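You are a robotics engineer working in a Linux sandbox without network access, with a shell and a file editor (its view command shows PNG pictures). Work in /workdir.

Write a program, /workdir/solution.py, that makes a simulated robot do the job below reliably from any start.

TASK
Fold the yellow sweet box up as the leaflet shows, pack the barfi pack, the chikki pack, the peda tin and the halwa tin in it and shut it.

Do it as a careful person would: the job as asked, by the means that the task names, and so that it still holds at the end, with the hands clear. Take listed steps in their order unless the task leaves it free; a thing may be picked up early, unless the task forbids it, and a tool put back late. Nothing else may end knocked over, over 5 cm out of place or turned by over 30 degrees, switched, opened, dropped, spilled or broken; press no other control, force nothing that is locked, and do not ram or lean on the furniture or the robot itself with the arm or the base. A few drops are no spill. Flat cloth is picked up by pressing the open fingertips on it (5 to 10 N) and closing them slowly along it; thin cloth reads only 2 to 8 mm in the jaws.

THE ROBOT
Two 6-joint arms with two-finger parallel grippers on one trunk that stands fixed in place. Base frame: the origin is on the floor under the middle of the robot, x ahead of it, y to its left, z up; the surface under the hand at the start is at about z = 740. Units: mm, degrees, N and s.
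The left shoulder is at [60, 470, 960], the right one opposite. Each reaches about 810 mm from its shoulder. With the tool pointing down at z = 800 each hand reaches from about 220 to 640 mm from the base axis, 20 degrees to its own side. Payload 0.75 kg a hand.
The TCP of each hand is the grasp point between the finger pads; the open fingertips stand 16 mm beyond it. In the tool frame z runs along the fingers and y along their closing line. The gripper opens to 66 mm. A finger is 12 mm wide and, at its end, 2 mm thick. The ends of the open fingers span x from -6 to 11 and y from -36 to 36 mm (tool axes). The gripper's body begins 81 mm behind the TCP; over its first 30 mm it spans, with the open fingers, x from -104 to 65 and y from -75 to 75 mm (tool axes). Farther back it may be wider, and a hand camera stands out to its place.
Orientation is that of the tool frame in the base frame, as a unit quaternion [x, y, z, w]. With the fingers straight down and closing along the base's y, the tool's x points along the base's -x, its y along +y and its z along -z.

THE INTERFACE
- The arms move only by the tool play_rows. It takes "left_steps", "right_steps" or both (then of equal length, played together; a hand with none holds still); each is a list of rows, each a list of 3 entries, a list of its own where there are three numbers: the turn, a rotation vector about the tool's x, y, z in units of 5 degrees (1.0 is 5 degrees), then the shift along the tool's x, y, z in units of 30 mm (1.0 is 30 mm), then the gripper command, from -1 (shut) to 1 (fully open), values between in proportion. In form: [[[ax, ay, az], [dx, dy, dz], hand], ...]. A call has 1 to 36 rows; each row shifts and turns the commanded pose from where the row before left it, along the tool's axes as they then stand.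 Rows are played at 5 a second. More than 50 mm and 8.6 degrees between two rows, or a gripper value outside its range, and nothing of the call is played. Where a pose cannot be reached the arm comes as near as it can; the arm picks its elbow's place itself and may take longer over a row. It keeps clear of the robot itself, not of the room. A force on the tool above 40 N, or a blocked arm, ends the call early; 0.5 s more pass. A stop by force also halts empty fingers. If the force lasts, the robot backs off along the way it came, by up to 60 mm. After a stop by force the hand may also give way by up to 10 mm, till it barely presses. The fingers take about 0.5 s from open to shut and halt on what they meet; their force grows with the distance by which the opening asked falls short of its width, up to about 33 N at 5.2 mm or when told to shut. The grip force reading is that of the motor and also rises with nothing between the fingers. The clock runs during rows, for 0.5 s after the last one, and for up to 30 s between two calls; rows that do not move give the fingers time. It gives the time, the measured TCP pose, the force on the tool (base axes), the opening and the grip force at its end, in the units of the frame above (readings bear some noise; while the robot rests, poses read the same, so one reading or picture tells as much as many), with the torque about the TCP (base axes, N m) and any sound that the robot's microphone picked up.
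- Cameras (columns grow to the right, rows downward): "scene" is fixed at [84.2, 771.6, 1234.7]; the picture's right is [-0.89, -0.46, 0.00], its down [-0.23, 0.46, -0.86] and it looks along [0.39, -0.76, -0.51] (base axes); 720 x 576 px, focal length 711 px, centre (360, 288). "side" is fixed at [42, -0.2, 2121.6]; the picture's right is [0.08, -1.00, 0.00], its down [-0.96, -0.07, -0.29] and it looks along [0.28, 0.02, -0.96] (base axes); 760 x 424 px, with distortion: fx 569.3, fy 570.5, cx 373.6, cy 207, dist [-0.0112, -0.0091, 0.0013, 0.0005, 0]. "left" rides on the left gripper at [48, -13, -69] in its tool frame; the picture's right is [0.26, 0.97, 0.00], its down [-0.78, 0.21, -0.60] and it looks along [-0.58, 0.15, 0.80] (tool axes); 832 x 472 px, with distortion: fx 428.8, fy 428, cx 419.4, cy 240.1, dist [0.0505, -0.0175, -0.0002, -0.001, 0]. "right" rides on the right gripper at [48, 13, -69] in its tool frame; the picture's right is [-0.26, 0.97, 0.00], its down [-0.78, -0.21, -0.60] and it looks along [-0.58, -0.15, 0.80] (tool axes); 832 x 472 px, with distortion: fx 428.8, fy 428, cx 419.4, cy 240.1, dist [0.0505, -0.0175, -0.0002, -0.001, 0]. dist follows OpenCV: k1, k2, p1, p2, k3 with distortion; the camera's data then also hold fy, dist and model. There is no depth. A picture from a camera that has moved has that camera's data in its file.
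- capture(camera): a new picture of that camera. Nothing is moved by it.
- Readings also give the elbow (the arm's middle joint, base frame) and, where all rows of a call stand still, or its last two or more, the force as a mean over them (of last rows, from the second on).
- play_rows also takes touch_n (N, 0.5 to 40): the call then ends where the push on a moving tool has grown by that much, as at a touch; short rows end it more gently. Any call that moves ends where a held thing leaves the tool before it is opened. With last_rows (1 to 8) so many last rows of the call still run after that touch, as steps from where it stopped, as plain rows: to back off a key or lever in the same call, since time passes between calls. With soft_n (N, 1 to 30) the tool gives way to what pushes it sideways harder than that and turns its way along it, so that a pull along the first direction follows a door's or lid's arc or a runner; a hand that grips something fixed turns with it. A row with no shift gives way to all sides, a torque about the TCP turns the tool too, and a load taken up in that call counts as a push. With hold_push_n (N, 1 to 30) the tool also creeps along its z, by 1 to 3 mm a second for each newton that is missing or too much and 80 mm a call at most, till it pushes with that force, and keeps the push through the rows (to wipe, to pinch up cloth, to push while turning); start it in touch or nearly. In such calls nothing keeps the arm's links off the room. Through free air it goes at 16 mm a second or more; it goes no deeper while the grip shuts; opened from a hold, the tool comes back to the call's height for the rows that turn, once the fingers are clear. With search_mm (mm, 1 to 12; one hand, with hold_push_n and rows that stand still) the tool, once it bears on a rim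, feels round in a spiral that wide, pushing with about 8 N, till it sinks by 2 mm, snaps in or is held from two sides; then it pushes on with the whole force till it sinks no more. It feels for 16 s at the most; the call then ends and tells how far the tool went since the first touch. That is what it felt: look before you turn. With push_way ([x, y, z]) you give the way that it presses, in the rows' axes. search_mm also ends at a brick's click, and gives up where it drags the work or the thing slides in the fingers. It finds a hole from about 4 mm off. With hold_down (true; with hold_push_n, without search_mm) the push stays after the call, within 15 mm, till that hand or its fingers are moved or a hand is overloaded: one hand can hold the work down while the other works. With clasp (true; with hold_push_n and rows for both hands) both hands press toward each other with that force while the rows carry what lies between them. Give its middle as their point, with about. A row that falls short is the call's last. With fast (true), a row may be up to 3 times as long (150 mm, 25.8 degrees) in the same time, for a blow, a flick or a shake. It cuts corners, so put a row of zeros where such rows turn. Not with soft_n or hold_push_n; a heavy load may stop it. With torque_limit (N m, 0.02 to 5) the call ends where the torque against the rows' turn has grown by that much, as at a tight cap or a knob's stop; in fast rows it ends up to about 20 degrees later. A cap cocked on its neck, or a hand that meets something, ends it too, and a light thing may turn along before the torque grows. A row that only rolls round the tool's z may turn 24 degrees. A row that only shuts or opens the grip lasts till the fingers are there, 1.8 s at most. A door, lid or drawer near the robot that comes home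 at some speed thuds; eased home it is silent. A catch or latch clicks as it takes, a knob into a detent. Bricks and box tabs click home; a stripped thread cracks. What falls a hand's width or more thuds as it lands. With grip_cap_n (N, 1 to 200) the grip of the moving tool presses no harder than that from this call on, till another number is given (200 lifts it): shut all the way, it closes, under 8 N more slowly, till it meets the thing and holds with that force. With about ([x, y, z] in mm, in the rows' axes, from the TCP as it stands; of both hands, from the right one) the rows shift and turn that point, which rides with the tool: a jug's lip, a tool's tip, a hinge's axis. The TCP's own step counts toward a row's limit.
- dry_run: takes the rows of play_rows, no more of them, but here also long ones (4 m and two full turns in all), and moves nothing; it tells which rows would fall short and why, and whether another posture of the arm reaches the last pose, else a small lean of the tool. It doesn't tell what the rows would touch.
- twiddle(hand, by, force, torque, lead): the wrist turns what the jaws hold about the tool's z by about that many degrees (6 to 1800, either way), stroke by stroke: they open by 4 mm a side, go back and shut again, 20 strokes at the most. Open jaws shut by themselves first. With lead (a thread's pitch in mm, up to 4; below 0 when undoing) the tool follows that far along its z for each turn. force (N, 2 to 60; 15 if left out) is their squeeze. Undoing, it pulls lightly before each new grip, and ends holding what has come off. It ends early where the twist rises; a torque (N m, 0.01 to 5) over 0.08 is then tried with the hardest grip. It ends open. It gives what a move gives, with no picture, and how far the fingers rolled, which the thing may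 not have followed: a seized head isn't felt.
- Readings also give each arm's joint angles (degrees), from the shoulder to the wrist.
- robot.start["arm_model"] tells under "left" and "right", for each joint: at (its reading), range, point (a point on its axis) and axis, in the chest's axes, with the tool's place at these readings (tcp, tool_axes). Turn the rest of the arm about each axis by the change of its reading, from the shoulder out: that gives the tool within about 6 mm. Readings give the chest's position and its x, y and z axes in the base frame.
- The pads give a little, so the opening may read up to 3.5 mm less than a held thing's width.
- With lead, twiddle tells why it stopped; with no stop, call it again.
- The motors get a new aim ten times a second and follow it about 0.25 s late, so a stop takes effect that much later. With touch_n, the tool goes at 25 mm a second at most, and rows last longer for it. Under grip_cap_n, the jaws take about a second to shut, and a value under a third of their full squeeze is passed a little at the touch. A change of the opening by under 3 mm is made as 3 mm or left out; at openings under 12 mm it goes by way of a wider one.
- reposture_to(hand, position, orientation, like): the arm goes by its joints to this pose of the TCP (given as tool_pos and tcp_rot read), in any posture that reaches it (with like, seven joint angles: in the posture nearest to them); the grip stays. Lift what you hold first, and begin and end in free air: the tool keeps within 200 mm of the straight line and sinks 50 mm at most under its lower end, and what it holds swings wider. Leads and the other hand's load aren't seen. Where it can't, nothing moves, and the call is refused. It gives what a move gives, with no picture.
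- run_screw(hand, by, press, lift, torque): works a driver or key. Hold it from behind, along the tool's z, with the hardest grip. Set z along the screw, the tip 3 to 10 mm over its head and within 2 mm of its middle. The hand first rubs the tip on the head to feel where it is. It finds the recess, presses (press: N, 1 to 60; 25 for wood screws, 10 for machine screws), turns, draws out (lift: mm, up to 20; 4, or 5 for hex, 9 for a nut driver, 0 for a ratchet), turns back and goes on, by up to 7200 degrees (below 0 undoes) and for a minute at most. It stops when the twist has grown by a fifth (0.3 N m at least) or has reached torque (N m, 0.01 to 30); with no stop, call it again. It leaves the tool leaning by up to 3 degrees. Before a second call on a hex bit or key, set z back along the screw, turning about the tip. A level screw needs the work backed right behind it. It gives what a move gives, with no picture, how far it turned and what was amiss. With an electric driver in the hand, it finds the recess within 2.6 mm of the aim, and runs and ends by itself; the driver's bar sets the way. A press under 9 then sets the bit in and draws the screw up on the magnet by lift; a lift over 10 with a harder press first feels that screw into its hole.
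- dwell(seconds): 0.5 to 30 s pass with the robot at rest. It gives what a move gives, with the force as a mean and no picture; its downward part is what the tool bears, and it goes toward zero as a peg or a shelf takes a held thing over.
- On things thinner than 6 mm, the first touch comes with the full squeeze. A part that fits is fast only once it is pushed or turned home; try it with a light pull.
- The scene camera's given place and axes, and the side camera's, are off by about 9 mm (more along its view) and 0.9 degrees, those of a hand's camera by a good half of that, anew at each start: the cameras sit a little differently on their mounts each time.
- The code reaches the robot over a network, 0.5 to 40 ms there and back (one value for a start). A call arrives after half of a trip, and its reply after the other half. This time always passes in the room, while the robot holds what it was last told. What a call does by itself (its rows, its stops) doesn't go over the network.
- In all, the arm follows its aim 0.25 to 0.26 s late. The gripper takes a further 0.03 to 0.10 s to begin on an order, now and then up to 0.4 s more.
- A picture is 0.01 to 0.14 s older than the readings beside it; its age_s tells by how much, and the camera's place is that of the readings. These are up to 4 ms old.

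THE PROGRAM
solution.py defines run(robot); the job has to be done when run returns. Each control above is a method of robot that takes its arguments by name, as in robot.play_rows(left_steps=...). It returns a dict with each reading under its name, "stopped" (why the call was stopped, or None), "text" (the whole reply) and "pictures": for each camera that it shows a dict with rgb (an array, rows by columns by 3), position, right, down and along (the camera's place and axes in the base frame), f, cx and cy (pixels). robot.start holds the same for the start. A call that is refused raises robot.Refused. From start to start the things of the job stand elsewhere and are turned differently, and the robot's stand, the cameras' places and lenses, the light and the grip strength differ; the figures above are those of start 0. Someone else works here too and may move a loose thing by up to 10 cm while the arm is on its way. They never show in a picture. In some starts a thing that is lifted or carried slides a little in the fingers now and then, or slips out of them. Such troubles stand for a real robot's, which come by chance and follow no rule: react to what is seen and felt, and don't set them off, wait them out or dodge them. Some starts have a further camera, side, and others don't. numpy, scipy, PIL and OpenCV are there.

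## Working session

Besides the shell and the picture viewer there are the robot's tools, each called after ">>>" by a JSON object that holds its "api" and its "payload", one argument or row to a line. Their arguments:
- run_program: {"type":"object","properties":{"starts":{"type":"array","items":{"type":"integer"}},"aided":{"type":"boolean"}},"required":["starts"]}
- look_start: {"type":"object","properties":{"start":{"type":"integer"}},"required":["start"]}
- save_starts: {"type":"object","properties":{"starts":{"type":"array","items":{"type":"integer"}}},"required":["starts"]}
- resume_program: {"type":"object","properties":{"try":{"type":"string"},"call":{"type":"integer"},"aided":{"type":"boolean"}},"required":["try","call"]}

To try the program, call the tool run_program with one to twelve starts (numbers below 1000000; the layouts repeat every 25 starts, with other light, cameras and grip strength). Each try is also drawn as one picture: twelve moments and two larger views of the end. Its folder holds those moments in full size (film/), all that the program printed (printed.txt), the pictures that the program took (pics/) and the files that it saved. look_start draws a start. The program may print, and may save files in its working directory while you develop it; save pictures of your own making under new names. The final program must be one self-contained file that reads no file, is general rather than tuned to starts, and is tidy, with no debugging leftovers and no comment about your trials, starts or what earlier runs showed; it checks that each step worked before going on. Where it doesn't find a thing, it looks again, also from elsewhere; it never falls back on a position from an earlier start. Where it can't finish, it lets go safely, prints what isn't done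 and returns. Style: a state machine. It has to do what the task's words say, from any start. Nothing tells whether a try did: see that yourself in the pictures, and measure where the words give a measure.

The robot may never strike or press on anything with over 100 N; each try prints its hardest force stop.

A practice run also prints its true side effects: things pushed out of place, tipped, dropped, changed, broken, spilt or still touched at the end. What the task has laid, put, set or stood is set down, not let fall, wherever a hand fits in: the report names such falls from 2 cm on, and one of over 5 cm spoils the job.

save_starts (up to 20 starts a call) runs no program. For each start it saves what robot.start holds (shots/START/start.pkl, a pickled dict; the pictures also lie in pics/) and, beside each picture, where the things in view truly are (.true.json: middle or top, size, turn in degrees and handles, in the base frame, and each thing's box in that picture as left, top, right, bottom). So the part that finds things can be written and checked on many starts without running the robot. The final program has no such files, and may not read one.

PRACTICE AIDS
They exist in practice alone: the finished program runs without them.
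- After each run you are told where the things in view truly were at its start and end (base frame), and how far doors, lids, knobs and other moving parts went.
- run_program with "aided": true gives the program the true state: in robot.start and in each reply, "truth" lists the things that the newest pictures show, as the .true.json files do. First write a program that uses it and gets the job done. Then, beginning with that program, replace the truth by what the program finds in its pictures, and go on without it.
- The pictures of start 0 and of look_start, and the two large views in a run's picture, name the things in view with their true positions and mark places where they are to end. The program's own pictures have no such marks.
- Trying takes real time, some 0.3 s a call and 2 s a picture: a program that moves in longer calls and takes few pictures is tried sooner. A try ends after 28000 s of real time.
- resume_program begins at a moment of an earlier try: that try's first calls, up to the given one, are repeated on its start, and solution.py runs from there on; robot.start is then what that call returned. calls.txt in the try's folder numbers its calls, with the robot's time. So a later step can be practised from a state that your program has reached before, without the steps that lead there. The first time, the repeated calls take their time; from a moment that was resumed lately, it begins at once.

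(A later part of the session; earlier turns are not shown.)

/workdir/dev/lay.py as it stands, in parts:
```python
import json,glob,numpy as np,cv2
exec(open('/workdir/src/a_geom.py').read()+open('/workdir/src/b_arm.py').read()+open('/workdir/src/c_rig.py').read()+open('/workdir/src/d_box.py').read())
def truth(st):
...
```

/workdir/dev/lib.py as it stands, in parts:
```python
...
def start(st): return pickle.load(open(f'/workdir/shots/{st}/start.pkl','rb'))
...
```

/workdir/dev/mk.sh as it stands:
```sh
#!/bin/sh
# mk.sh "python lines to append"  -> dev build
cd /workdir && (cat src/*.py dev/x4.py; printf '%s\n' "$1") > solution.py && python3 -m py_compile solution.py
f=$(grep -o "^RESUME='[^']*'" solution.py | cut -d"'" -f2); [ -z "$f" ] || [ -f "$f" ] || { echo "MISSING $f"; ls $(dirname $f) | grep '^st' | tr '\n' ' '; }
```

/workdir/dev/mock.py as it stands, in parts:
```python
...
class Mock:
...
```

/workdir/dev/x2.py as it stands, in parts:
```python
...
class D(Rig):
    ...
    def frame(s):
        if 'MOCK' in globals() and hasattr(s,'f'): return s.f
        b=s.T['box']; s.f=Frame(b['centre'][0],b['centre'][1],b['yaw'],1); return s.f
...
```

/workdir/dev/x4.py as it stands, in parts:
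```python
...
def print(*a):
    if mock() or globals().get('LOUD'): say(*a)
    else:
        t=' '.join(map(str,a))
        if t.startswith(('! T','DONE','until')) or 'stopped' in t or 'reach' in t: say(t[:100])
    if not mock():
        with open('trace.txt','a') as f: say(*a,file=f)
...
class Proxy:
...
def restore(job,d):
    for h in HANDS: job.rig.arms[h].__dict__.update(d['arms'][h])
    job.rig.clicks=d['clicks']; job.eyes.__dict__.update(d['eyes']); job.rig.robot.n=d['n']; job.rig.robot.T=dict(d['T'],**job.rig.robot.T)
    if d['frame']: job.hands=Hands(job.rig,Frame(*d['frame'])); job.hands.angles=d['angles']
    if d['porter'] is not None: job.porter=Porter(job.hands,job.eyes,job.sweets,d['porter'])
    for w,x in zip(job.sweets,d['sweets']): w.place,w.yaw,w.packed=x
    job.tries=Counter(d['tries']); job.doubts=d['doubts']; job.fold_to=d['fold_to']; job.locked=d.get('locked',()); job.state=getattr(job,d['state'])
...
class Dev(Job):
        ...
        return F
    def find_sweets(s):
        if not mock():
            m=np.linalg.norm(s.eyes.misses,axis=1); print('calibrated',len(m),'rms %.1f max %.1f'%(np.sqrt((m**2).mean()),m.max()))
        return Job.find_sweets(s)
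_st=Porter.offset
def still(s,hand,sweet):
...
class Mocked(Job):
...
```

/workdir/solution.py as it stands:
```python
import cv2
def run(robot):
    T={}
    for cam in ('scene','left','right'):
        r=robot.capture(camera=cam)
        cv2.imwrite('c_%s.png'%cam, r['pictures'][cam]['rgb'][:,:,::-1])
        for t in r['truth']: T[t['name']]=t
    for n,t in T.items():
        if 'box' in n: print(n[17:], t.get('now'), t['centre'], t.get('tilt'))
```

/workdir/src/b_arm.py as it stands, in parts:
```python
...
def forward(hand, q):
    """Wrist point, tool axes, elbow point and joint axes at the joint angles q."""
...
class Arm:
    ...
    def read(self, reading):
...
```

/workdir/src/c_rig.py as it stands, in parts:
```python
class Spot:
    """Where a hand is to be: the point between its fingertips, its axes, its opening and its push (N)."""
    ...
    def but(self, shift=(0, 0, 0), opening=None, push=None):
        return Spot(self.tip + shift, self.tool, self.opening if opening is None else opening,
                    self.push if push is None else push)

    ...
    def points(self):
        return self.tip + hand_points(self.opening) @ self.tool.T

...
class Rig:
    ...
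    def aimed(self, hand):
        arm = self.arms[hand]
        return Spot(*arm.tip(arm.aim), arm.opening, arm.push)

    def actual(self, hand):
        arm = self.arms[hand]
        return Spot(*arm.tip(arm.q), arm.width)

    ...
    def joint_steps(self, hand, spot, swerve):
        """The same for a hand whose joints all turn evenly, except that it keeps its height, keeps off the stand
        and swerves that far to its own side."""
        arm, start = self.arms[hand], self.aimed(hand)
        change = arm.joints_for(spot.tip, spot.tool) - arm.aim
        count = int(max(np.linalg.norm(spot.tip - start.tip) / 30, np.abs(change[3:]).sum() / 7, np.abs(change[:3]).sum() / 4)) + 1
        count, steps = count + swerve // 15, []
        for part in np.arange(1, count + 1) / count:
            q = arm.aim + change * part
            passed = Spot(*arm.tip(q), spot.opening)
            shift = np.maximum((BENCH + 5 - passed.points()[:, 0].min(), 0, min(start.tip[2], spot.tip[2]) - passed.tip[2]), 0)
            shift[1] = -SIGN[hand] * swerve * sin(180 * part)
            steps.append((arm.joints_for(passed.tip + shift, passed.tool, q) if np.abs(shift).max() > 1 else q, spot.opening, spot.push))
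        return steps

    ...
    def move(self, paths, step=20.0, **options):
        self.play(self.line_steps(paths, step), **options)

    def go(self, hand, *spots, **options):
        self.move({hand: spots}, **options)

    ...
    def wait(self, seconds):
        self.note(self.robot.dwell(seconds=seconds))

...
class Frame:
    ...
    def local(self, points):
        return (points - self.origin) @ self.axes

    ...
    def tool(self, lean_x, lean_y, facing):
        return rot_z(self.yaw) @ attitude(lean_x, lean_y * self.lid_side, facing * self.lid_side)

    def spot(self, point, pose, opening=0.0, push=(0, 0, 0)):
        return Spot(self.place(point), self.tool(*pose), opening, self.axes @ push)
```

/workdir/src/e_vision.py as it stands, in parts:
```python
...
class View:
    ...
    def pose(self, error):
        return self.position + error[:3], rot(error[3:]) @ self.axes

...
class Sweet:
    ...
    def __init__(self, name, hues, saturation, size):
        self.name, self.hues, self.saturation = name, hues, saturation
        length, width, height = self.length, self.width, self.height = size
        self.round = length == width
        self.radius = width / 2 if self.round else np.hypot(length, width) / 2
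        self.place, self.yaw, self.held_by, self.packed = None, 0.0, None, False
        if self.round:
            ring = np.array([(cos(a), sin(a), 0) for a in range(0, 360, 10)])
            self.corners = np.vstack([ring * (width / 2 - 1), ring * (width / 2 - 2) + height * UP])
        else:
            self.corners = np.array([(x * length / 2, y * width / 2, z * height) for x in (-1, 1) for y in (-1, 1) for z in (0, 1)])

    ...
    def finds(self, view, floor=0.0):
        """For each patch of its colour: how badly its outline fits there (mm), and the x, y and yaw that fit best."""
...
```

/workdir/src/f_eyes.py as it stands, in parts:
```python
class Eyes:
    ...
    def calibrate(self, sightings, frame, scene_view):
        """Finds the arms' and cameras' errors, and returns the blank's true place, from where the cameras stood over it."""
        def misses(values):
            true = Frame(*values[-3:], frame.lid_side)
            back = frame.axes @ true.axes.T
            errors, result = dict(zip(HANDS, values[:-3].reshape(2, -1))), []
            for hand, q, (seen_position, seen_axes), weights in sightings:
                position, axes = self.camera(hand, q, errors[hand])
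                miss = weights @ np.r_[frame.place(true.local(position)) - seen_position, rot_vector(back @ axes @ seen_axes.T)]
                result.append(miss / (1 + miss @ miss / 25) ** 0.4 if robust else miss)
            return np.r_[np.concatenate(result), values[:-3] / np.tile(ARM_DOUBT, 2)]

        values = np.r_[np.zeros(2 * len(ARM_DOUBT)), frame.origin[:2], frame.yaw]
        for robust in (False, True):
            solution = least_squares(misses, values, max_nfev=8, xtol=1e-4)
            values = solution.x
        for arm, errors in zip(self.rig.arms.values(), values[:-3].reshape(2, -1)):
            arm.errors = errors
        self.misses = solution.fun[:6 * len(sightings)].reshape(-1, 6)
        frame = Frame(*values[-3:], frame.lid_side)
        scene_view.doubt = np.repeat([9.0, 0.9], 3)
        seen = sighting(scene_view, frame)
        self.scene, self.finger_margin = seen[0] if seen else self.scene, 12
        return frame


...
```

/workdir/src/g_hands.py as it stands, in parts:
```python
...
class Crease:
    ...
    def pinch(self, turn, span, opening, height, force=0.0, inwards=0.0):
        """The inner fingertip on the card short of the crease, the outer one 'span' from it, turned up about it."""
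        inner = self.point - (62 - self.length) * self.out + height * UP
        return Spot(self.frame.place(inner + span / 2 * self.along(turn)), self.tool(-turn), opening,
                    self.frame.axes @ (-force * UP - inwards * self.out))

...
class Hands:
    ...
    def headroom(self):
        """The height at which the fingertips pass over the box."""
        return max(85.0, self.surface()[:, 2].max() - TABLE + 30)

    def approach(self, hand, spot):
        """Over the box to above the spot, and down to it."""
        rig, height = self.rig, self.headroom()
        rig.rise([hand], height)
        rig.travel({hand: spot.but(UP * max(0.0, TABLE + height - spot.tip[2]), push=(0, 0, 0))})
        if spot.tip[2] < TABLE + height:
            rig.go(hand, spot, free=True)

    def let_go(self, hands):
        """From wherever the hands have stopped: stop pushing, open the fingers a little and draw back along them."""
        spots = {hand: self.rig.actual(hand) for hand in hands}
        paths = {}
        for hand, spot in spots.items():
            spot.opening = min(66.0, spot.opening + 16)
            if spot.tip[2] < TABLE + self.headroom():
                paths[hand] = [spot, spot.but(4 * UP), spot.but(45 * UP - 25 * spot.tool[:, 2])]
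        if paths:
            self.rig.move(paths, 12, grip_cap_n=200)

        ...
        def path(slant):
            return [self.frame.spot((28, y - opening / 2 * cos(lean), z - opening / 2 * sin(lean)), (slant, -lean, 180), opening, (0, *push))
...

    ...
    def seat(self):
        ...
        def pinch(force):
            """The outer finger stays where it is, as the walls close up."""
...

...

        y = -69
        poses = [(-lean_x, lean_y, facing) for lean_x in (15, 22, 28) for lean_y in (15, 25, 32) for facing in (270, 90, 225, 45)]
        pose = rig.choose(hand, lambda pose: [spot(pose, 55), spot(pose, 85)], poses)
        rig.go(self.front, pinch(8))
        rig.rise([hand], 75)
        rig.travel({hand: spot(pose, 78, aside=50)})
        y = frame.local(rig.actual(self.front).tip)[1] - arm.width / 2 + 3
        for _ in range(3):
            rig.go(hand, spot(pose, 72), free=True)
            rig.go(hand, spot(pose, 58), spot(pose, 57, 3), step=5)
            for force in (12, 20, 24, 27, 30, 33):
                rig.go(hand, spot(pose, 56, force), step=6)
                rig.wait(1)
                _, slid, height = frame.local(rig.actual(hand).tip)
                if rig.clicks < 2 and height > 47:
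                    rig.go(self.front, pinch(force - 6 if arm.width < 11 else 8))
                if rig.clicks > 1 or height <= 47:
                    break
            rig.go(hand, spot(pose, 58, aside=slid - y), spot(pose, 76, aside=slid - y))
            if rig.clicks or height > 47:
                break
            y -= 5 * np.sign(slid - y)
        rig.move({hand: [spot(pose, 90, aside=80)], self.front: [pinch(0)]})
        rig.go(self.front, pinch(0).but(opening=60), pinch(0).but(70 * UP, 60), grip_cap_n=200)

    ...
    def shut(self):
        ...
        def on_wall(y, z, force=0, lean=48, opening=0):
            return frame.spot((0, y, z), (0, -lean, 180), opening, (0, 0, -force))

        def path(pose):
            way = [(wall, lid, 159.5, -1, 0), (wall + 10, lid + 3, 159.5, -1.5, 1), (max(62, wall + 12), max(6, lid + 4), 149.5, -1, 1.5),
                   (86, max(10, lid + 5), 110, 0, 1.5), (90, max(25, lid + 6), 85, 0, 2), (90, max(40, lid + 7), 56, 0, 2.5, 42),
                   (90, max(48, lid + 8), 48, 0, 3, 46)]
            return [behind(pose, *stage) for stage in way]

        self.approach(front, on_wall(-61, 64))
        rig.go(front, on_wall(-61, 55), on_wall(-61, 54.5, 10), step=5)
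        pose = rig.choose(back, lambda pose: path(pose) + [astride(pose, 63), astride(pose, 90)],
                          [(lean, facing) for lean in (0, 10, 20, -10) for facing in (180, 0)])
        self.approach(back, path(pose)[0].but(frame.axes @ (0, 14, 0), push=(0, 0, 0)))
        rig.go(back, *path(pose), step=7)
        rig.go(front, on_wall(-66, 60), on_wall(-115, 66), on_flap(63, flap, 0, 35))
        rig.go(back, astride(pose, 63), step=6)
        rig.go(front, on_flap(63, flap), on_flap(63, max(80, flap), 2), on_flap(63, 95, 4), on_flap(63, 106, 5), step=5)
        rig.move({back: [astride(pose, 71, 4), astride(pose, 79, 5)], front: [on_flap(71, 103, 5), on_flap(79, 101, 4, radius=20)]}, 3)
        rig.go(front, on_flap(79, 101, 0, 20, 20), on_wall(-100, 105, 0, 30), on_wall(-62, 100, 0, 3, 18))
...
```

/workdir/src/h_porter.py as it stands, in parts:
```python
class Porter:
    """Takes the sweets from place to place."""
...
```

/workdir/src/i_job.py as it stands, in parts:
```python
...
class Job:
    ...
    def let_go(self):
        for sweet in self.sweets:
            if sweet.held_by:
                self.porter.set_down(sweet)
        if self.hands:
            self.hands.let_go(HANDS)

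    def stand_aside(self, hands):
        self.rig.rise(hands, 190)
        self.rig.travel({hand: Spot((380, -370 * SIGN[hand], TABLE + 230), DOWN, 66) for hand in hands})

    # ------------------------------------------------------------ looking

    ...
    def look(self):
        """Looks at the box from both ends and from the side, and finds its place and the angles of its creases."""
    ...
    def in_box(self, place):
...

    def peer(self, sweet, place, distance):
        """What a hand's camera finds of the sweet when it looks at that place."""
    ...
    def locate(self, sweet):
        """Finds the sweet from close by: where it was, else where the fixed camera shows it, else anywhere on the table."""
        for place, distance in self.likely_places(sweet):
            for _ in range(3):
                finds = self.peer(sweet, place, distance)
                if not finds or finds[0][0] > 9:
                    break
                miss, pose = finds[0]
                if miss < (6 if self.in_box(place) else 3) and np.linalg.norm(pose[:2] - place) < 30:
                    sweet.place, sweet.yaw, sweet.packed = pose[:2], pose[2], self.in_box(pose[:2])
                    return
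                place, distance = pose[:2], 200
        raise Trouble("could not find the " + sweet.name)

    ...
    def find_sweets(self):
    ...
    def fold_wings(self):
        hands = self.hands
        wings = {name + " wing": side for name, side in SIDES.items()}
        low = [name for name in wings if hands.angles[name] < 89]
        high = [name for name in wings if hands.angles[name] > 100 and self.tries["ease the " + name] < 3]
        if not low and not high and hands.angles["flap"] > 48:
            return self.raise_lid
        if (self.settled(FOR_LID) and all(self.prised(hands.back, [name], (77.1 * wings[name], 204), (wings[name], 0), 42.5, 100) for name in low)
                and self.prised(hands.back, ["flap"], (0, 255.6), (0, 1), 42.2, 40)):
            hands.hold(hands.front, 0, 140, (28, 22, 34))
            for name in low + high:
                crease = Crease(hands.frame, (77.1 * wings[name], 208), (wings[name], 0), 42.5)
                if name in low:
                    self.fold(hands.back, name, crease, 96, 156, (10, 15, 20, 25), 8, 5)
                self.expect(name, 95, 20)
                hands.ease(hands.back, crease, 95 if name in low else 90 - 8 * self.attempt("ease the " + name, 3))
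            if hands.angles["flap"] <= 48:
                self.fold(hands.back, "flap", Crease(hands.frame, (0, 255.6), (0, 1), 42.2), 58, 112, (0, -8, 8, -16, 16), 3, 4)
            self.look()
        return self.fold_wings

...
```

>>> {"api": "resume_program", "payload": {
  "try": "084_start3",
  "call": 307,
  "aided": true
}}

```text
start 3: the program crashed; ended at 763 s after 3 calls; force stops 1, the hardest at 40 N; side effects: sweet box front is still touched; sweet box roll is still touched; sweet box inner is still touched; picture: runs/085_start3/film.png
truly, at the start (base frame, mm): yellow sweet box middle [423.0, 17.0, 741.0], turned 31.0 degrees; barfi pack middle [414.0, -290.0, 751.0], turned -146.0 degrees; yellow sweet box inside top [422.0, 18.0, 743.0], turned 31.0 degrees; chikki pack middle [588.0, -298.0, 750.0], turned -83.0 degrees; peda tin middle [430.0, 362.0, 751.0], turned -12.0 degrees; halwa tin middle [621.0, 384.0, 751.0], turned 40.0 degrees; yellow sweet box lid middle [326.0, 180.0, 741.0], turned to -0.0 degrees (shut 90.0, open 0.0); yellow sweet box right lid wing middle [407.0, 232.0, 741.0], turned to 0.0 degrees (shut 90.0, open 0.0); yellow sweet box back wall middle [373.0, 101.0, 741.0], turned to -0.0 degrees (shut 90.0, open 0.0); yellow sweet box right back ear middle [465.0, 155.0, 741.0], turned to 0.0 degrees (shut 90.0, open 0.0); yellow sweet box lid flap middle [281.0, 255.0, 741.0], turned to 0.0 degrees (shut 90.0, open 0.0); yellow sweet box left front ear middle [381.0, -122.0, 741.0], turned to -0.0 degrees (shut 90.0, open 0.0); yellow sweet box left side middle [331.0, -38.0, 741.0], turned to -0.0 degrees (shut 90.0, open 0.0); yellow sweet box left lid wing middle [242.0, 133.0, 741.0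], turned to 0.0 degrees (shut 90.0, open 0.0); yellow sweet box left back ear middle [281.0, 45.0, 741.0], turned to 0.0 degrees (shut 90.0, open 0.0); yellow sweet box right side middle [515.0, 72.0, 741.0], turned to -0.0 degrees (shut 90.0, open 0.0)
truly, at the end (base frame, mm): yellow sweet box middle [390.0, -38.0, 742.0], turned -4.0 degrees; barfi pack middle [423.0, -315.0, 751.0], turned -146.0 degrees; yellow sweet box inside top [390.0, -37.0, 743.0], turned -4.0 degrees; chikki pack middle [588.0, -298.0, 750.0], turned -83.0 degrees; peda tin middle [430.0, 362.0, 751.0], turned -12.0 degrees; halwa tin middle [621.0, 384.0, 751.0], turned 40.0 degrees; yellow sweet box inner wall middle [386.0, -104.0, 769.0], turned to 109.4 degrees (shut 90.0, open 0.0); yellow sweet box front wall middle [386.0, -110.0, 767.0], turned to 89.9 degrees (shut 90.0, open 0.0); yellow sweet box right front ear middle [437.0, -110.0, 766.0], turned to 89.6 degrees (shut 90.0, open 0.0); yellow sweet box wall top middle [386.0, -107.0, 794.0], turned to 70.7 degrees (shut 90.0, open 0.0); yellow sweet box left front ear middle [334.0, -103.0, 766.0], turned to 89.6 degrees (shut 90.0, open 0.0); yellow sweet box left side middle [310.0, -33.0, 767.0], turned to 91.7 degrees (shut 90.0, open 0.0); yellow sweet box right side middle [471.0, -44.0, 767.0], turned to 91.7 degrees (shut 90.0, open 0.0); yellow sweet box left back ear middle [343.0, 35.0, 766.0], turned to 86.4 degrees (shut 90.0, open 0.0); yellow sweet box right back ear middle [447.0, 26.0, 766.0], turned to 89.4 degrees (shut 90.0, open 0.0); yellow sweet box back wall middle [397.0, 59.0, 742.0], turned to -0.1 degrees (shut 90.0, open 0.0)
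truly, parts that move: yellow sweet box lid turns from 90 (shut) to 0 (open) degrees: -0 at the start, -0.4 to 0.2 on the way, -0 at the end; yellow sweet box right lid wing turns from 90 (shut) to 0 (open) degrees: 0 at the start, 0 to 0.3 on the way, 0.2 at the end; yellow sweet box back wall turns from 90 (shut) to 0 (open) degrees: -0 at the start, -0.9 to 0.4 on the way, -0.1 at the end; yellow sweet box right back ear turns from 90 (shut) to 0 (open) degrees: 0 at the start, -75 to 172 on the way, 89.4 at the end; yellow sweet box lid flap turns from 90 (shut) to 0 (open) degrees: 0 at the start, 0 to 0.3 on the way, 0.2 at the end; yellow sweet box left front ear turns from 90 (shut) to 0 (open) degrees: -0 at the start, -69 to 172 on the way, 89.6 at the end; yellow sweet box left side turns from 90 (shut) to 0 (open) degrees: -0 at the start, -0 to 157.9 on the way, 91.7 at the end; yellow sweet box left lid wing turns from 90 (shut) to 0 (open) degrees: 0 at the start, 0 to 0.6 on the way, 0.5 at the end
 None [390.0, -38.0, 742.0] 0
Traceback (most recent call last):
  File "solution.py", line 9, in run
    if 'box' in n: print(n[17:], t.get('now'), t['centre'], t.get('tilt'))
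                                               ~^^^^^^^^^^
KeyError: 'centre'
```

```bash
cd /workdir; sh dev/mk.sh ""; cat > dev/t5.py <<'E'
import sys,pickle,numpy as np,os
sys.path.insert(0,'/workdir/dev')
from mock import Mock
os.chdir('/tmp'); G={}; exec(open('/workdir/solution.py').read(),G); G['MOCK']=True
globals().update({k:v for k,v in G.items() if k not in ('print','__name__')})
job=G['JOB']=Mocked(Proxy(Mock(5,G)))
d=pickle.load(open('/workdir/runs/084_start5/st171.pkl','rb')); restore(job,d)
job.eyes.take=lambda *a:None
for h in HANDS:
    a=job.rig.arms[h]; a.commanded=(job.rig.robot.r.cmd[h])
job.stand_aside(HANDS)
js=Rig.joint_steps
def spy(s,hand,spot,sw):
    st=js(s,hand,spot,sw); print('--',hand,sw,spot.tip.round())
    for i,(q,o,_) in enumerate(st):
        p=Spot(*s.arms[hand].tip(q),o); X=p.points(); w,_,e,_=forward(hand,q)
        if i%2==0: print(i+1,q.round(),p.tip.round(),'minx',X[X[:,0].argmin()].round(),'wrist',w.round(),'elbow',e.round())
    return st
job.peer(job.sweets[2],np.array([517.,355]),200)
Rig.joint_steps=spy
job.peer(job.sweets[3],np.array([342.,286]),200)
E
python3 dev/t5.py; grep -h -o "row [0-9]*: the arm would meet the robot's body" runs/*/trace.txt runs/*/printed.txt 2>/dev/null | wc -l;  grep -l "meet the robot's body" runs/*/trace.txt runs/*/printed.txt
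```

```text
-- left 0 [313. 341. 833.]
1 [  40.   22.  136. -107.   53.  -38.] [450. 365. 833.] minx [226. 315. 932.] wrist [275. 289. 937.] elbow [ 189.  362. 1215.]
3 [ 37.  19. 137. -93.  54. -39.] [426. 415. 833.] minx [226. 316. 945.] wrist [279. 305. 949.] elbow [ 183.  377. 1224.]
5 [ 34.  16. 139. -80.  55. -41.] [393. 458. 833.] minx [229. 316. 957.] wrist [283. 320. 960.] elbow [ 177.  391. 1232.]
7 [ 31.  13. 140. -67.  58. -41.] [354. 490. 833.] minx [235. 317. 969.] wrist [285. 335. 970.] elbow [ 169.  404. 1238.]
9 [ 28.  11. 141. -55.  61. -40.] [310. 510. 833.] minx [218. 422. 904.] wrist [287. 350. 978.] elbow [ 162.  416. 1243.]
11 [ 25.   9. 142. -44.  65. -38.] [266. 519. 833.] minx [198. 433. 888.] wrist [287. 364. 984.] elbow [ 156.  425. 1247.]
13 [ 22.   7. 143. -33.  68. -35.] [223. 516. 833.] minx [177. 457. 929.] wrist [287. 379. 988.] elbow [ 151.  434. 1250.]
15 [ 17.   9. 140. -24.  71. -33.] [208. 503. 833.] minx [177. 469. 885.] wrist [309. 393. 990.] elbow [ 162.  439. 1247.]
17 [ 13.  11. 136. -14.  75. -29.] [203. 482. 833.] minx [177. 461. 845.] wrist [333. 406. 989.] elbow [ 175.  443. 1242.]
19 [ 10.  13. 134.  -4.  77. -23.] [196. 453. 833.] minx [177. 427. 847.] wrist [344. 420. 986.] elbow [ 184.  448. 1239.]
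21 [  8.  14. 135.   7.  77. -17.] [188. 422. 833.] minx [177. 391. 848.] wrist [343. 432. 982.] elbow [ 187.  453. 1238.]
23 [  5.  13. 137.  18.  75. -12.] [184. 389. 833.] minx [177. 423. 826.] wrist [334. 445. 976.] elbow [ 188.  458. 1238.]
25 [  3.  14. 139.  29.  73.  -7.] [193. 359. 833.] minx [177. 390. 826.] wrist [326. 456. 969.] elbow [ 190.  463. 1237.]
27 [  1.  14. 143.  40.  69.  -5.] [201. 334. 833.] minx [177. 360. 826.] wrist [307. 468. 962.] elbow [ 189.  469. 1237.]
29 [ -2.  14. 147.  52.  66.  -4.] [218. 317. 833.] minx [177. 396. 875.] wrist [289. 478. 954.] elbow [ 189.  475. 1237.]
31 [ -5.  14. 150.  65.  63.  -4.] [243. 310. 833.] minx [177. 401. 878.] wrist [271. 488. 947.] elbow [ 192.  481. 1236.]
33 [ -8.  15. 155.  78.  61.  -6.] [266. 314. 833.] minx [177. 412. 893.] wrist [248. 497. 940.] elbow [ 193.  489. 1235.]
35 [-12.  16. 157.  91.  61.  -8.] [295. 329. 833.] minx [185. 402. 893.] wrist [232. 506. 934.] elbow [ 197.  498. 1232.]
15
runs/084_start5/trace.txt
runs/019_start4/printed.txt
runs/025_start4/printed.txt
runs/030_start4/printed.txt
runs/061_start4/printed.txt
```

```bash
cd /workdir; for s in 13 5 6 8; do echo "--- $s"; sed -n '/== fold_wings/,/== raise_lid/p' runs/084_start$s/trace.txt | cut -c1-130; done; grep -B3 -A3 "^181 " runs/084_start6/trace.txt | cut -c1-200
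```

```text
--- 13
301 == fold_wings t=752
311 look 0.98 [399 62 -1] e-2.3,0.8,0.1 to=90(90) ffe=90(90) fbe=76(87) nfe=90(90) nbe=86(88)
325 look 0.98 [398 63 -1] e-1.7,1.3,-0.2 fbe=74(87) nbe=82(87) nw=28(29)
340 look 0.99 [398 64 -1] e-1.5,1.4,-0.4 fbe=78(87) fw=9(10)
355 look 0.99 [397 65 -2] e-1.5,0.8,-0.0 to=90(95) in=90(85) fbe=85(87) fw=31(33)
369 look 0.98 [396 65 -2] e-1.9,1.3,0.0 fl=28(28) fbe=82(87)
408 look 0.98 [400 64 -6] e-1.5,1.1,-0.5 fl=60(60) fw=76(76) nw=94(93)
418 look 0.99 [402 62 -0] e-2.3,0.8,-0.3 fbe=78(87) nbe=84(87)
437 look 0.98 [401 62 -0] e-2.5,1.2,-0.4 fw=97(97)
437 == raise_lid t=1087
--- 5
396 == fold_wings t=921
406 look 0.99 [400 -59 0] e-1.0,1.7,0.2 to=90(90) in=90(89) ffe=90(90) fbe=85(89) nfe=90(90)
420 look 0.98 [400 -60 0] e-0.1,1.6,0.2 to=90(93) in=90(86) nbe=69(86) nw=8(8)
434 look 0.99 [400 -62 -0] e0.0,0.9,-0.1 nbe=75(86) nw=30(31)
448 look 0.98 [399 -64 1] e-0.5,1.2,0.7 fw=10(10)
462 look 0.99 [398 -65 1] e-0.4,1.2,0.4 fw=32(33) nbe=67(86)
476 look 0.99 [398 -65 1] e-0.4,0.9,0.4 fl=4(4) nbe=74(86)
490 look 0.98 [398 -65 1] e-0.4,1.3,0.3 fl=29(29) nbe=68(86)
529 look 0.98 [401 -64 4] e-0.4,1.3,-0.0 fl=60(59) fw=83(83) nbe=79(86) nw=93(92)
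548 look 0.98 [400 -64 4] e-0.6,1.9,-0.1 fw=98(98)
548 == raise_lid t=1299
--- 6
310 == fold_wings t=738
320 look 0.98 [400 -58 -0] e3.2,-3.1,-0.3 to=90(90) ffe=90(90) fbe=81(87) nfe=90(90)
334 look 0.99 [400 -59 -0] e3.1,-3.8,-0.2 nw=5(5)
348 look 0.99 [400 -59 0] e4.1,-3.5,-1.0 nw=32(32)
362 look 0.99 [399 -60 0] e3.5,-3.2,-0.9 fw=11(11)
376 look 0.99 [399 -61 0] e3.9,-3.2,-0.5 fw=33(34)
390 look 0.99 [399 -61 0] e3.8,-3.3,-0.6 fl=28(28)
429 look 0.97 [400 -59 2] e3.2,-1.1,-0.9 fl=69(62) fbe=84(87) fw=82(83) nbe=134(84) nw=96(97)
448 look 0.97 [400 -59 2] e2.8,-1.4,-0.9 fw=94(95) nbe=138(84)
448 == raise_lid t=1089
--- 8
274 == fold_wings t=710
284 look 0.98 [400 -59 -0] e-3.3,6.7,0.6 to=90(77) ffe=90(90) fbe=84(88) nbe=86(89)
298 look 0.98 [400 -64 -2] e-3.4,5.9,0.3 to=90(95) in=90(85) fbe=82(88) nbe=81(86) nw=29(30)
312 look 0.99 [399 -67 -2] e-3.5,6.4,0.9 fw=7(7)
326 look 0.98 [398 -68 -2] e-3.6,6.3,0.3 fw=29(30)
340 look 0.98 [399 -67 -2] e-4.0,6.2,0.3 fl=27(27) fbe=84(88)
379 look 0.99 [399 -67 -2] e-3.5,6.3,0.2 fl=58(58) fbe=80(88) fw=87(87) nw=91(91)
398 look 0.99 [399 -67 -2] e-4.1,6.1,0.3 fw=87(90)
417 look 0.99 [398 -69 -2] e-3.9,6.7,0.5
435 look 0.99 [398 -70 -2] e-3.5,6.8,0.5 fw=91(94)
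435 == raise_lid t=1125
159 look 0.89 [407 -35 5] e4.4,-4.5,-0.7 to=9(2) in=7(15)
173 look 0.89 [407 -36 5] e4.4,-5.1,-0.7 ns=21(21)
  !call 181 hands 28 table 31 margin -6 x 319 leaflet 146 <genexpr> prised prise
181 prise >> right hand out of reach, approached as far as the arm can: row 9 (row 9: the arm can't take that pose from thi
  !call 182 hands 31 table 32 margin -6 x 316 leaflet 184 recover let_go let_go
189 look 0.92 [390 -25 1] e4.4,-4.5,-0.1 fs=16(17)
211 look 0.91 [388 -24 0] e3.7,-4.1,-0.6 to=14(2) in=2(15) fs=94(94) ffe=-41(-40) fbe=-40(-41) ns=93(92) nfe=-37(-36) nbe=-36(-36)
```

```bash
cd /workdir; grep -h -B1 "^DONE" runs/083*/trace.txt runs/084*/trace.txt | grep look | cut -c1-170; python3 - <<'E'
p='src/c_rig.py'; s=open(p).read()
s=s.replace('''            passed = Spot(*arm.tip(q), spot.opening)
            shift = np.maximum((BENCH + 5 - passed.points()[:, 0].min(), 0, min(start.tip[2], spot.tip[2]) - passed.tip[2]), 0)
            shift[1] = -SIGN[hand] * swerve * sin(180 * part)
''','''            passed, bow = Spot(*arm.tip(q), spot.opening), sin(180 * part)
            shift = np.array([max(0.0, BENCH + 5 + 30 * bow - passed.points()[:, 0].min()), -SIGN[hand] * swerve * bow,
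                              max(0.0, min(start.tip[2], spot.tip[2]) - passed.tip[2])])
''')
open(p,'w').write(s)

p='src/g_hands.py'; s=open(p).read()
s=s.replace('''stop pushing, open the fingers a little and draw back along them."""''','''stop pushing, open the fingers and draw back along them."""''')
s=s.replace('''            spot.opening = min(66.0, spot.opening + 16)
            if spot.tip[2] < TABLE + self.headroom():
                paths[hand] = [spot, spot.but(4 * UP), spot.but(45 * UP - 25 * spot.tool[:, 2])]
''','''            wide = min(66.0, spot.opening + (45 if spot.opening > 2 else 0))
            if spot.tip[2] < TABLE + self.headroom():
                paths[hand] = [spot, spot.but(4 * UP, wide), spot.but(8 * UP, wide), spot.but(45 * UP - 25 * spot.tool[:, 2], wide)]
''')
old=s[s.index('        for _ in range(3):\n            rig.go(hand, spot(pose, 72)'):s.index('        rig.move({hand: [spot(pose, 90, aside=80)]')]
new='''        for most in (30, 30, 33):
            rig.go(hand, spot(pose, 72), free=True)
            rig.go(hand, spot(pose, 58), spot(pose, 57, 3), step=5)
            for force in (12, 20, *range(24, most + 1, 3)):
                rig.go(hand, spot(pose, 56, force), step=6)
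                rig.wait(1)
                _, slid, height = frame.local(rig.actual(hand).tip)
                if rig.clicks < 2 and height > 47:
                    rig.go(self.front, pinch(force - 6 if arm.width < 11 else 8))
                if rig.clicks > 1 or height <= 47:
                    break
            rig.go(hand, spot(pose, 58, aside=slid - y), spot(pose, 76, aside=slid - y))
            if rig.clicks:
                break
            if height <= 47:        # the finger has slipped off the wall
                y -= 5 * np.sign(slid - y)
            else:                   # the tabs stand beside their slots: pinch afresh
                rig.go(self.front, pinch(0), pinch(0).but(opening=arm.width + 5), pinch(0).but(opening=arm.width + 5))
                rig.go(self.front, pinch(0), pinch(0), pinch(8), grip_cap_n=7)
'''
s=s.replace(old,new)
open(p,'w').write(s)

p='src/i_job.py'; s=open(p).read()
s=s.replace('''        for sweet in self.sweets:
            sweet.place = next((pose[:2] for miss, pose in sweet.finds(view) if miss < 12), None)
        for sweet in self.sweets:
            self.locate(sweet)
        self.look()
        return self.fold_sides
''','''        for sweet in self.sweets:
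            sweet.place = next((pose[:2] for miss, pose in sweet.finds(view) if miss < 12), None)
        return self.view_sweets

    def view_sweets(self):
        for sweet in self.sweets:
            if not sweet.viewed:
                self.locate(sweet)
        self.look()
        return self.fold_sides
''')
s=s.replace('''                    sweet.place, sweet.yaw, sweet.packed = pose[:2], pose[2], self.in_box(pose[:2])
''','''                    sweet.place, sweet.yaw, sweet.viewed, sweet.packed = pose[:2], pose[2], True, self.in_box(pose[:2])
''')
s=s.replace('''        low = [name for name in wings if hands.angles[name] < 89]
''','''        low = [name for name in wings if hands.angles[name] < 90.5 - 1.5 * self.tries["fold the " + name]]
''')
open(p,'w').write(s)
p='src/e_vision.py'; s=open(p).read()
s=s.replace('''        self.place, self.yaw, self.held_by, self.packed = None, 0.0, None, False
''','''        self.place, self.yaw, self.held_by, self.viewed, self.packed = None, 0.0, None, False, False
''')
open(p,'w').write(s)
p='src/f_eyes.py'; s=open(p).read()
s=s.replace('''            solution = least_squares(misses, values, max_nfev=8, xtol=1e-4)
            values = solution.x
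''','''            values = least_squares(misses, values, max_nfev=8, xtol=1e-4).x
''').replace('''        self.misses = solution.fun[:6 * len(sightings)].reshape(-1, 6)
''','')
open(p,'w').write(s)
p='dev/x4.py'; s=open(p).read()
old=s[s.index('    def find_sweets(s):'):s.index('_st=Porter.offset')]
s=s.replace(old,'')
open(p,'w').write(s)
E
sh dev/mk.sh ""; for s in 0 13 5; do python3 dev/mock.py $s | tail -20; done; ls runs/084_start8 | grep ^st | tr '\n' ' '
```

```text
618 look 0.99 [370 3 -0] e0.6,-4.9,-0.1 ba=88(88) li=91(92) fl=90(86) fbe=86(90) nbe=86(90)
574 look 0.94 [374 -1 1] e-2.6,0.9,-0.2 ba=88(88) li=100(91) fl=93(88) fs=92(90) fbe=24(89) fw=129(139) nbe=108(90)
661 look 0.99 [369 4 1] e-1.6,3.9,0.1 ba=88(88) li=91(92) fl=118(87) fs=92(89) fbe=85(89) nbe=85(90)
573 look 0.97 [371 1 -1] e-2.2,-0.9,0.4 ba=89(88) li=92(93) fl=68(85) fs=93(89) fbe=69(89) ns=93(89) nbe=109(89)
587 look 0.97 [368 2 1] e-2.2,1.5,-0.1 ba=88(88) li=91(92) fl=90(87) fs=92(91) fbe=70(90) ns=92(89) nbe=86(89)
660 look 0.99 [372 2 0] e-1.1,3.7,0.2 ba=88(88) li=91(92) fl=90(88) fbe=86(90) nbe=116(89)
697 look 0.99 [368 0 -0] e-0.4,0.4,-0.3 ba=89(88) li=91(92) fl=90(87) nbe=86(90)
596 look 0.95 [373 4 -1] e3.7,-4.9,-0.4 ba=88(88) li=91(92) fl=90(86) fbe=61(90)
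603 look 0.99 [372 -1 -1] e-3.5,5.7,0.6 ba=88(88) li=91(92) fl=90(86) fs=92(90) fbe=86(89) nbe=115(89)
pick put_by peda tin [728. 275.] [641.6 300.2]
DONE 373 t=0 {'bring the box to its place of work': 3, 'pack the peda tin': 2}
pick put_by chikki pack [ 358. -345.] [ 400. -390.]
DONE 380 t=0 {'bring the box to its place of work': 3}
pick put_by halwa tin [342. 288.] [350. 370.]
DONE 375 t=0 {'bring the box to its place of work': 3}
st004.pkl st069.pkl st094.pkl st104.pkl st118.pkl st132.pkl st147.pkl st162.pkl st184.pkl st200.pkl st215.pkl st230.pkl st246.pkl st274.pkl st284.pkl st298.pkl st312.pkl st326.pkl st340.pkl st379.pkl st398.pkl st417.pkl st435.pkl st445.pkl st459.pkl st480.pkl st483.pkl st499.pkl st523.pkl st526.pkl st548.pkl st552.pkl st575.pkl st578.pkl st603.pkl 
```

```bash
cd /workdir; python3 - <<'E'
p='src/g_hands.py'; s=open(p).read()
s=s.replace('''        self.approach(front, on_wall(-61, 64))
        rig.go(front, on_wall(-61, 55), on_wall(-61, 54.5, 10), step=5)
''','''        self.approach(front, on_wall(-125, 66))
        rig.go(front, on_wall(-66, 62), free=True)
        rig.go(front, on_wall(-61, 55), on_wall(-61, 54.5, 10), step=5)
''')
open(p,'w').write(s)
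E
cat > dev/e30.py <<'E'
RESUME='/workdir/runs/084_start8/st578.pkl'
LOUD=1; STRICT=0
def prepare(job):
    import inspect
    go,move=Rig.go,Rig.move; n=[0]
    def line(): 
        f=[f for f in traceback.extract_stack() if f.name=='shut'][-1]; return f.line
    def mv(s,paths,*a,**k):
        if job.tries['shut the lid']==1 and any(f.name=='shut' for f in traceback.extract_stack()) and 'on_flap' in line():
            paths={h:p for h,p in paths.items() if h==job.hands.back}
            if 'on_wall(-66, 60)' in line(): paths={job.hands.front:[job.rig.aimed(job.hands.front).but((0,0,8),push=(0,0,0)),job.rig.aimed(job.hands.front).but(job.hands.frame.axes@(0,-90,20),push=(0,0,0)),job.rig.aimed(job.hands.front).but(job.hands.frame.axes@(0,-90,70),push=(0,0,0))]}
            if not paths: return
        move(s,paths,*a,**k)
    Rig.move=mv
E
sh dev/mk.sh "$(cat dev/e30.py)"
```

```text
(no output)
```

>>> {"api": "resume_program", "payload": {
  "try": "084_start8",
  "call": 578,
  "aided": true
}}

```text
start 8: the program ran to its end; ended at 1842 s after 146 calls; force stops 0; side effects: none; picture: runs/086_start8/film.png
truly, at the start (base frame, mm): yellow sweet box middle [423.0, -68.0, 741.0], turned 0.0 degrees; barfi pack middle [489.0, -401.0, 751.0], turned -99.0 degrees; yellow sweet box inside top [423.0, -66.0, 743.0], turned 0.0 degrees; chikki pack middle [600.0, -330.0, 750.0], turned 40.0 degrees; peda tin middle [649.0, 301.0, 751.0], turned 93.0 degrees; halwa tin middle [472.0, 346.0, 751.0], turned -29.0 degrees; yellow sweet box lid flap middle [422.0, 209.0, 741.0], turned to 0.0 degrees (shut 90.0, open 0.0); yellow sweet box lid middle [422.0, 121.0, 741.0], turned to 0.0 degrees (shut 90.0, open 0.0); yellow sweet box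 left lid wing middle [326.0, 124.0, 741.0], turned to 0.0 degrees (shut 90.0, open 0.0); yellow sweet box front wall middle [423.0, -165.0, 741.0], turned to -0.0 degrees (shut 90.0, open 0.0); yellow sweet box wall top middle [423.0, -194.0, 741.0], turned to -0.0 degrees (shut 90.0, open 0.0); yellow sweet box left front ear middle [316.0, -166.0, 741.0], turned to -0.0 degrees (shut 90.0, open 0.0); yellow sweet box inner wall middle [423.0, -223.0, 741.0], turned to -0.0 degrees (shut 90.0, open 0.0); yellow sweet box left side middle [316.0, -68.0, 741.0], turned to -0.0 degrees (shut 90.0, open 0.0); yellow sweet box right lid wing middle [519.0, 125.0, 741.0], turned to 0.0 degrees (shut 90.0, open 0.0); yellow sweet box back wall middle [423.0, 29.0, 741.0], turned to -0.0 degrees (shut 90.0, open 0.0)
truly, at the end (base frame, mm): yellow sweet box middle [379.0, 8.0, 741.0], turned 0.0 degrees; barfi pack middle [418.0, -8.0, 754.0], turned 178.0 degrees; yellow sweet box inside top [379.0, 10.0, 743.0], turned 0.0 degrees; chikki pack middle [344.0, -11.0, 753.0], turned 2.0 degrees; peda tin middle [418.0, 40.0, 754.0], turned 159.0 degrees; halwa tin middle [344.0, 35.0, 754.0], turned -30.0 degrees; yellow sweet box lid flap middle [380.0, 147.0, 899.0], turned to 65.2 degrees (shut 90.0, open 0.0); yellow sweet box lid middle [379.0, 146.0, 822.0], turned to 56.5 degrees (shut 90.0, open 0.0); yellow sweet box right lid wing middle [455.0, 128.0, 830.0], turned to 93.5 degrees (shut 90.0, open 0.0); yellow sweet box left lid wing middle [302.0, 128.0, 830.0], turned to 89.2 degrees (shut 90.0, open 0.0); yellow sweet box back wall middle [379.0, 104.0, 749.0], turned to 18.1 degrees (shut 90.0, open 0.0); yellow sweet box right back ear middle [432.0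, 77.0, 767.0], turned to 87.9 degrees (shut 90.0, open 0.0); yellow sweet box wall top middle [378.0, -61.0, 793.0], turned to 86.0 degrees (shut 90.0, open 0.0); yellow sweet box left back ear middle [326.0, 77.0, 767.0], turned to 88.9 degrees (shut 90.0, open 0.0); yellow sweet box front wall middle [378.0, -64.0, 767.0], turned to 89.4 degrees (shut 90.0, open 0.0); yellow sweet box inner wall middle [378.0, -57.0, 768.0], turned to 93.1 degrees (shut 90.0, open 0.0)
truly, parts that move: yellow sweet box lid flap turns from 90 (shut) to 0 (open) degrees: 0 at the start, 0 to 112.9 on the way, 65.2 at the end; yellow sweet box lid turns from 90 (shut) to 0 (open) degrees: 0 at the start, -1.3 to 99.8 on the way, 56.5 at the end; yellow sweet box left lid wing turns from 90 (shut) to 0 (open) degrees: 0 at the start, 0 to 160.4 on the way, 89.2 at the end; yellow sweet box front wall turns from 90 (shut) to 0 (open) degrees: -0 at the start, -0.2 to 90.5 on the way, 89.4 at the end; yellow sweet box wall top turns from 90 (shut) to 0 (open) degrees: -0 at the start, -0 to 95 on the way, 86 at the end; yellow sweet box left front ear turns from 90 (shut) to 0 (open) degrees: -0 at the start, -69.9 to 164.2 on the way, 89.6 at the end; yellow sweet box inner wall turns from 90 (shut) to 0 (open) degrees: -0 at the start, -0 to 136.8 on the way, 93.1 at the end; yellow sweet box left side turns from 90 (shut) to 0 (open) degrees: -0 at the start, -0 to 158.2 on the way, 89.2 at the end
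578 == shut t=1462
602 look 0.99 [373 2 -1] e-4.3,5.5,0.8 fr=90(89) to=90(92) in=90(88) ba=49(50) li=53(53) fl=22(23) fs=89(90) ffe=88(90) fbe=83(89) fw=92(94) ns=87(89) nfe=88(90) nbe=87(89) nw=90(91)
613 look 0.99 [372 10 -0] e-4.5,5.6,0.7 fbe=87(88) nbe=90(89)
639 look 0.98 [389 -73 1] e-3.6,6.8,0.1 ba=23(28) li=58(56) fl=37(37) fbe=85(97)
650 look 0.99 [376 13 -0] e-3.8,5.5,0.5 fbe=88(88) nbe=94(89)
677 look 0.99 [381 -75 -1] e-4.1,6.1,0.2 ba=19(22) fl=45(44) fbe=83(88) nbe=86(89) nw=87(89)
688 look 0.99 [373 12 -0] e-3.2,5.8,0.9 to=90(86) fbe=90(88) nbe=90(89)
713 look 0.98 [378 -86 0] e-3.3,5.8,0.1 fl=65(65) fbe=82(88)
723 look 0.99 [375 13 0] e-4.2,5.0,0.3 in=90(93) fbe=89(88) nbe=94(89)
! TROUBLE could not shut the lid
```

```bash
cd /workdir; cat dev/mont.py; ls runs/086_start8/film | head -20; grep -A1 "^61[4-9] \|^62[0-9] \|^63[0-4] " runs/086_start8/log.txt | grep -v '^--' | paste - - | cut -c1-150
```

```text
import cv2, numpy as np, sys
def mont(ims,cols,out,scale=1.0,labels=None):
    ims=[cv2.resize(i,None,fx=scale,fy=scale,interpolation=cv2.INTER_AREA if scale<1 else cv2.INTER_CUBIC) for i in ims]
    H=max(i.shape[0] for i in ims); W=max(i.shape[1] for i in ims)
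    rows=(len(ims)+cols-1)//cols
    M=np.zeros((rows*H,cols*W,3),np.uint8)
    for k,i in enumerate(ims):
        i=np.ascontiguousarray(i)
        if labels: cv2.putText(i,str(labels[k]),(4,18),0,0.6,(0,0,255),2)
        M[k//cols*H:k//cols*H+i.shape[0],k%cols*W:k%cols*W+i.shape[1]]=i
    cv2.imwrite(out,M)
if __name__=='__main__':
    fs=sys.argv[4:]
    mont([cv2.imread(f) for f in fs],int(sys.argv[2]),sys.argv[1],float(sys.argv[3]),[f.split('/')[-1][:-4] for f in fs])
00_0s.png
01_56s.png
02_125s.png
03_221s.png
04_350s.png
05_555s.png
06_767s.png
07_1005s.png
08_1243s.png
09_1529s.png
10_1719s.png
11_1842s.png
614 play approach.rise.mv l F[ 0 -1  2] w64 g0 r F[ 0  0 -5] w66 g0	      r e[-0.3 -2.3 -3.3]
615 play shut.approach.travel l F[1 0 1] w64 g0 r F[ 2  0 -4] w0 g25	      r e[-1.4 -0.9 -2.9]
616 play shut.approach.mv l F[0 0 2] w64 g0 r F[ 1 -1  4] w0 g26	      r e[-2.3 -2.4  2.4]
617 play shut.shut.mv l F[0 0 1] w64 g0 r F[-4 -4  3] w0 g26	      r e[-4.  -1.7 -2.9]
618 play shut.shut.mv l F[0 0 1] w64 g0 r F[-4 -4 15] w0 g25	      r e[-2.3 -0.8 -1.5]
619 play approach.rise.mv l F[ 0  0 -4] w64 g0 r F[-4 -3 15] w0 g26	      l e[0.5 0.7 0.4]
620 play shut.approach.travel l F[-5  4 -1] w64 g0 r F[-3 -2 15] w0 g25	      l e[ 0.7  1.1 -0.1]
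621 play shut.approach.mv l F[ 1 -1  3] w64 g0 r F[-2 -2 14] w0 g26	      l e[-4.2  0.6 -0.6]
622 play shut.shut.mv l F[ 5  1 13] w65 g3 r F[ 2 -3 10] w0 g25	      l e[17.4  7.1  9.1]
623 play shut.shut.mv l F[ 6  1 12] w65 g3 r F[ 0  1 -5] w0 g26	      r e[ 3.4  0.2 -3.4]
624 play shut.shut.mv l F[-2  2 -2] w56 g0 r F[ 1  1 -5] w0 g26	      l e[-1.1  1.1  1.8]
625 play shut.shut.mv l F[-2  2 -2] w56 g0 r F[-4 -4  3] w0 g25	      r e[-3.8  3.4  1.2]
626 play shut.shut.mv l F[-5  7  9] w53 g0 r F[1 2 3] w0 g26	      l e[2.7 4.4 2.8] r e[-2.   4.6  5. ]
627 play shut.shut.mv l F[-1  4  3] w53 g0 r F[-7 -9  2] w18 g0	      r e[ 2.7 -0.6  2.8]
628 play shut.shut.mv l F[-5  9  3] w53 g0 r F[ 0 -1  5] w18 g0	      l e[-0.5  8.1 -6.9] r e[ 3.2 -0.1  4.6]
629 play shut.shut.mv l F[-5  8  1] w49 g0 r F[-1 -2 13] w17 g0	      l e[-0.5  8.1 -5.8] r e[ 2.  -3.6 -5.8]
630 dwel shut.shut.wait l F[-2  4  2] w49 g0 r F[ 1  0 11] w18 g0	631 play shut.shut.mv l F[ 6 -7 -5] w64 g0 r F[2 2 9] w18 g0
      l e[-1.6 -0.5 -0.4]	632 play shut.shut.mv l F[ 5 -6 -4] w64 g0 r F[ 8 10 -3] w18 g0
      r e[ 1.2  2.9 -2.3]	633 dwel <module>.shut.wait l F[ 5 -4 -4] w64 g0 r F[ 5  6 -2] w18 g0
634 play part.rise.mv l F[ 0  0 -5] w64 g0 r F[ 1  2 -5] w18 g0	      l e[-0.9 -0.1  2.1] r e[ 0.4  0.1 -3.5]
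```

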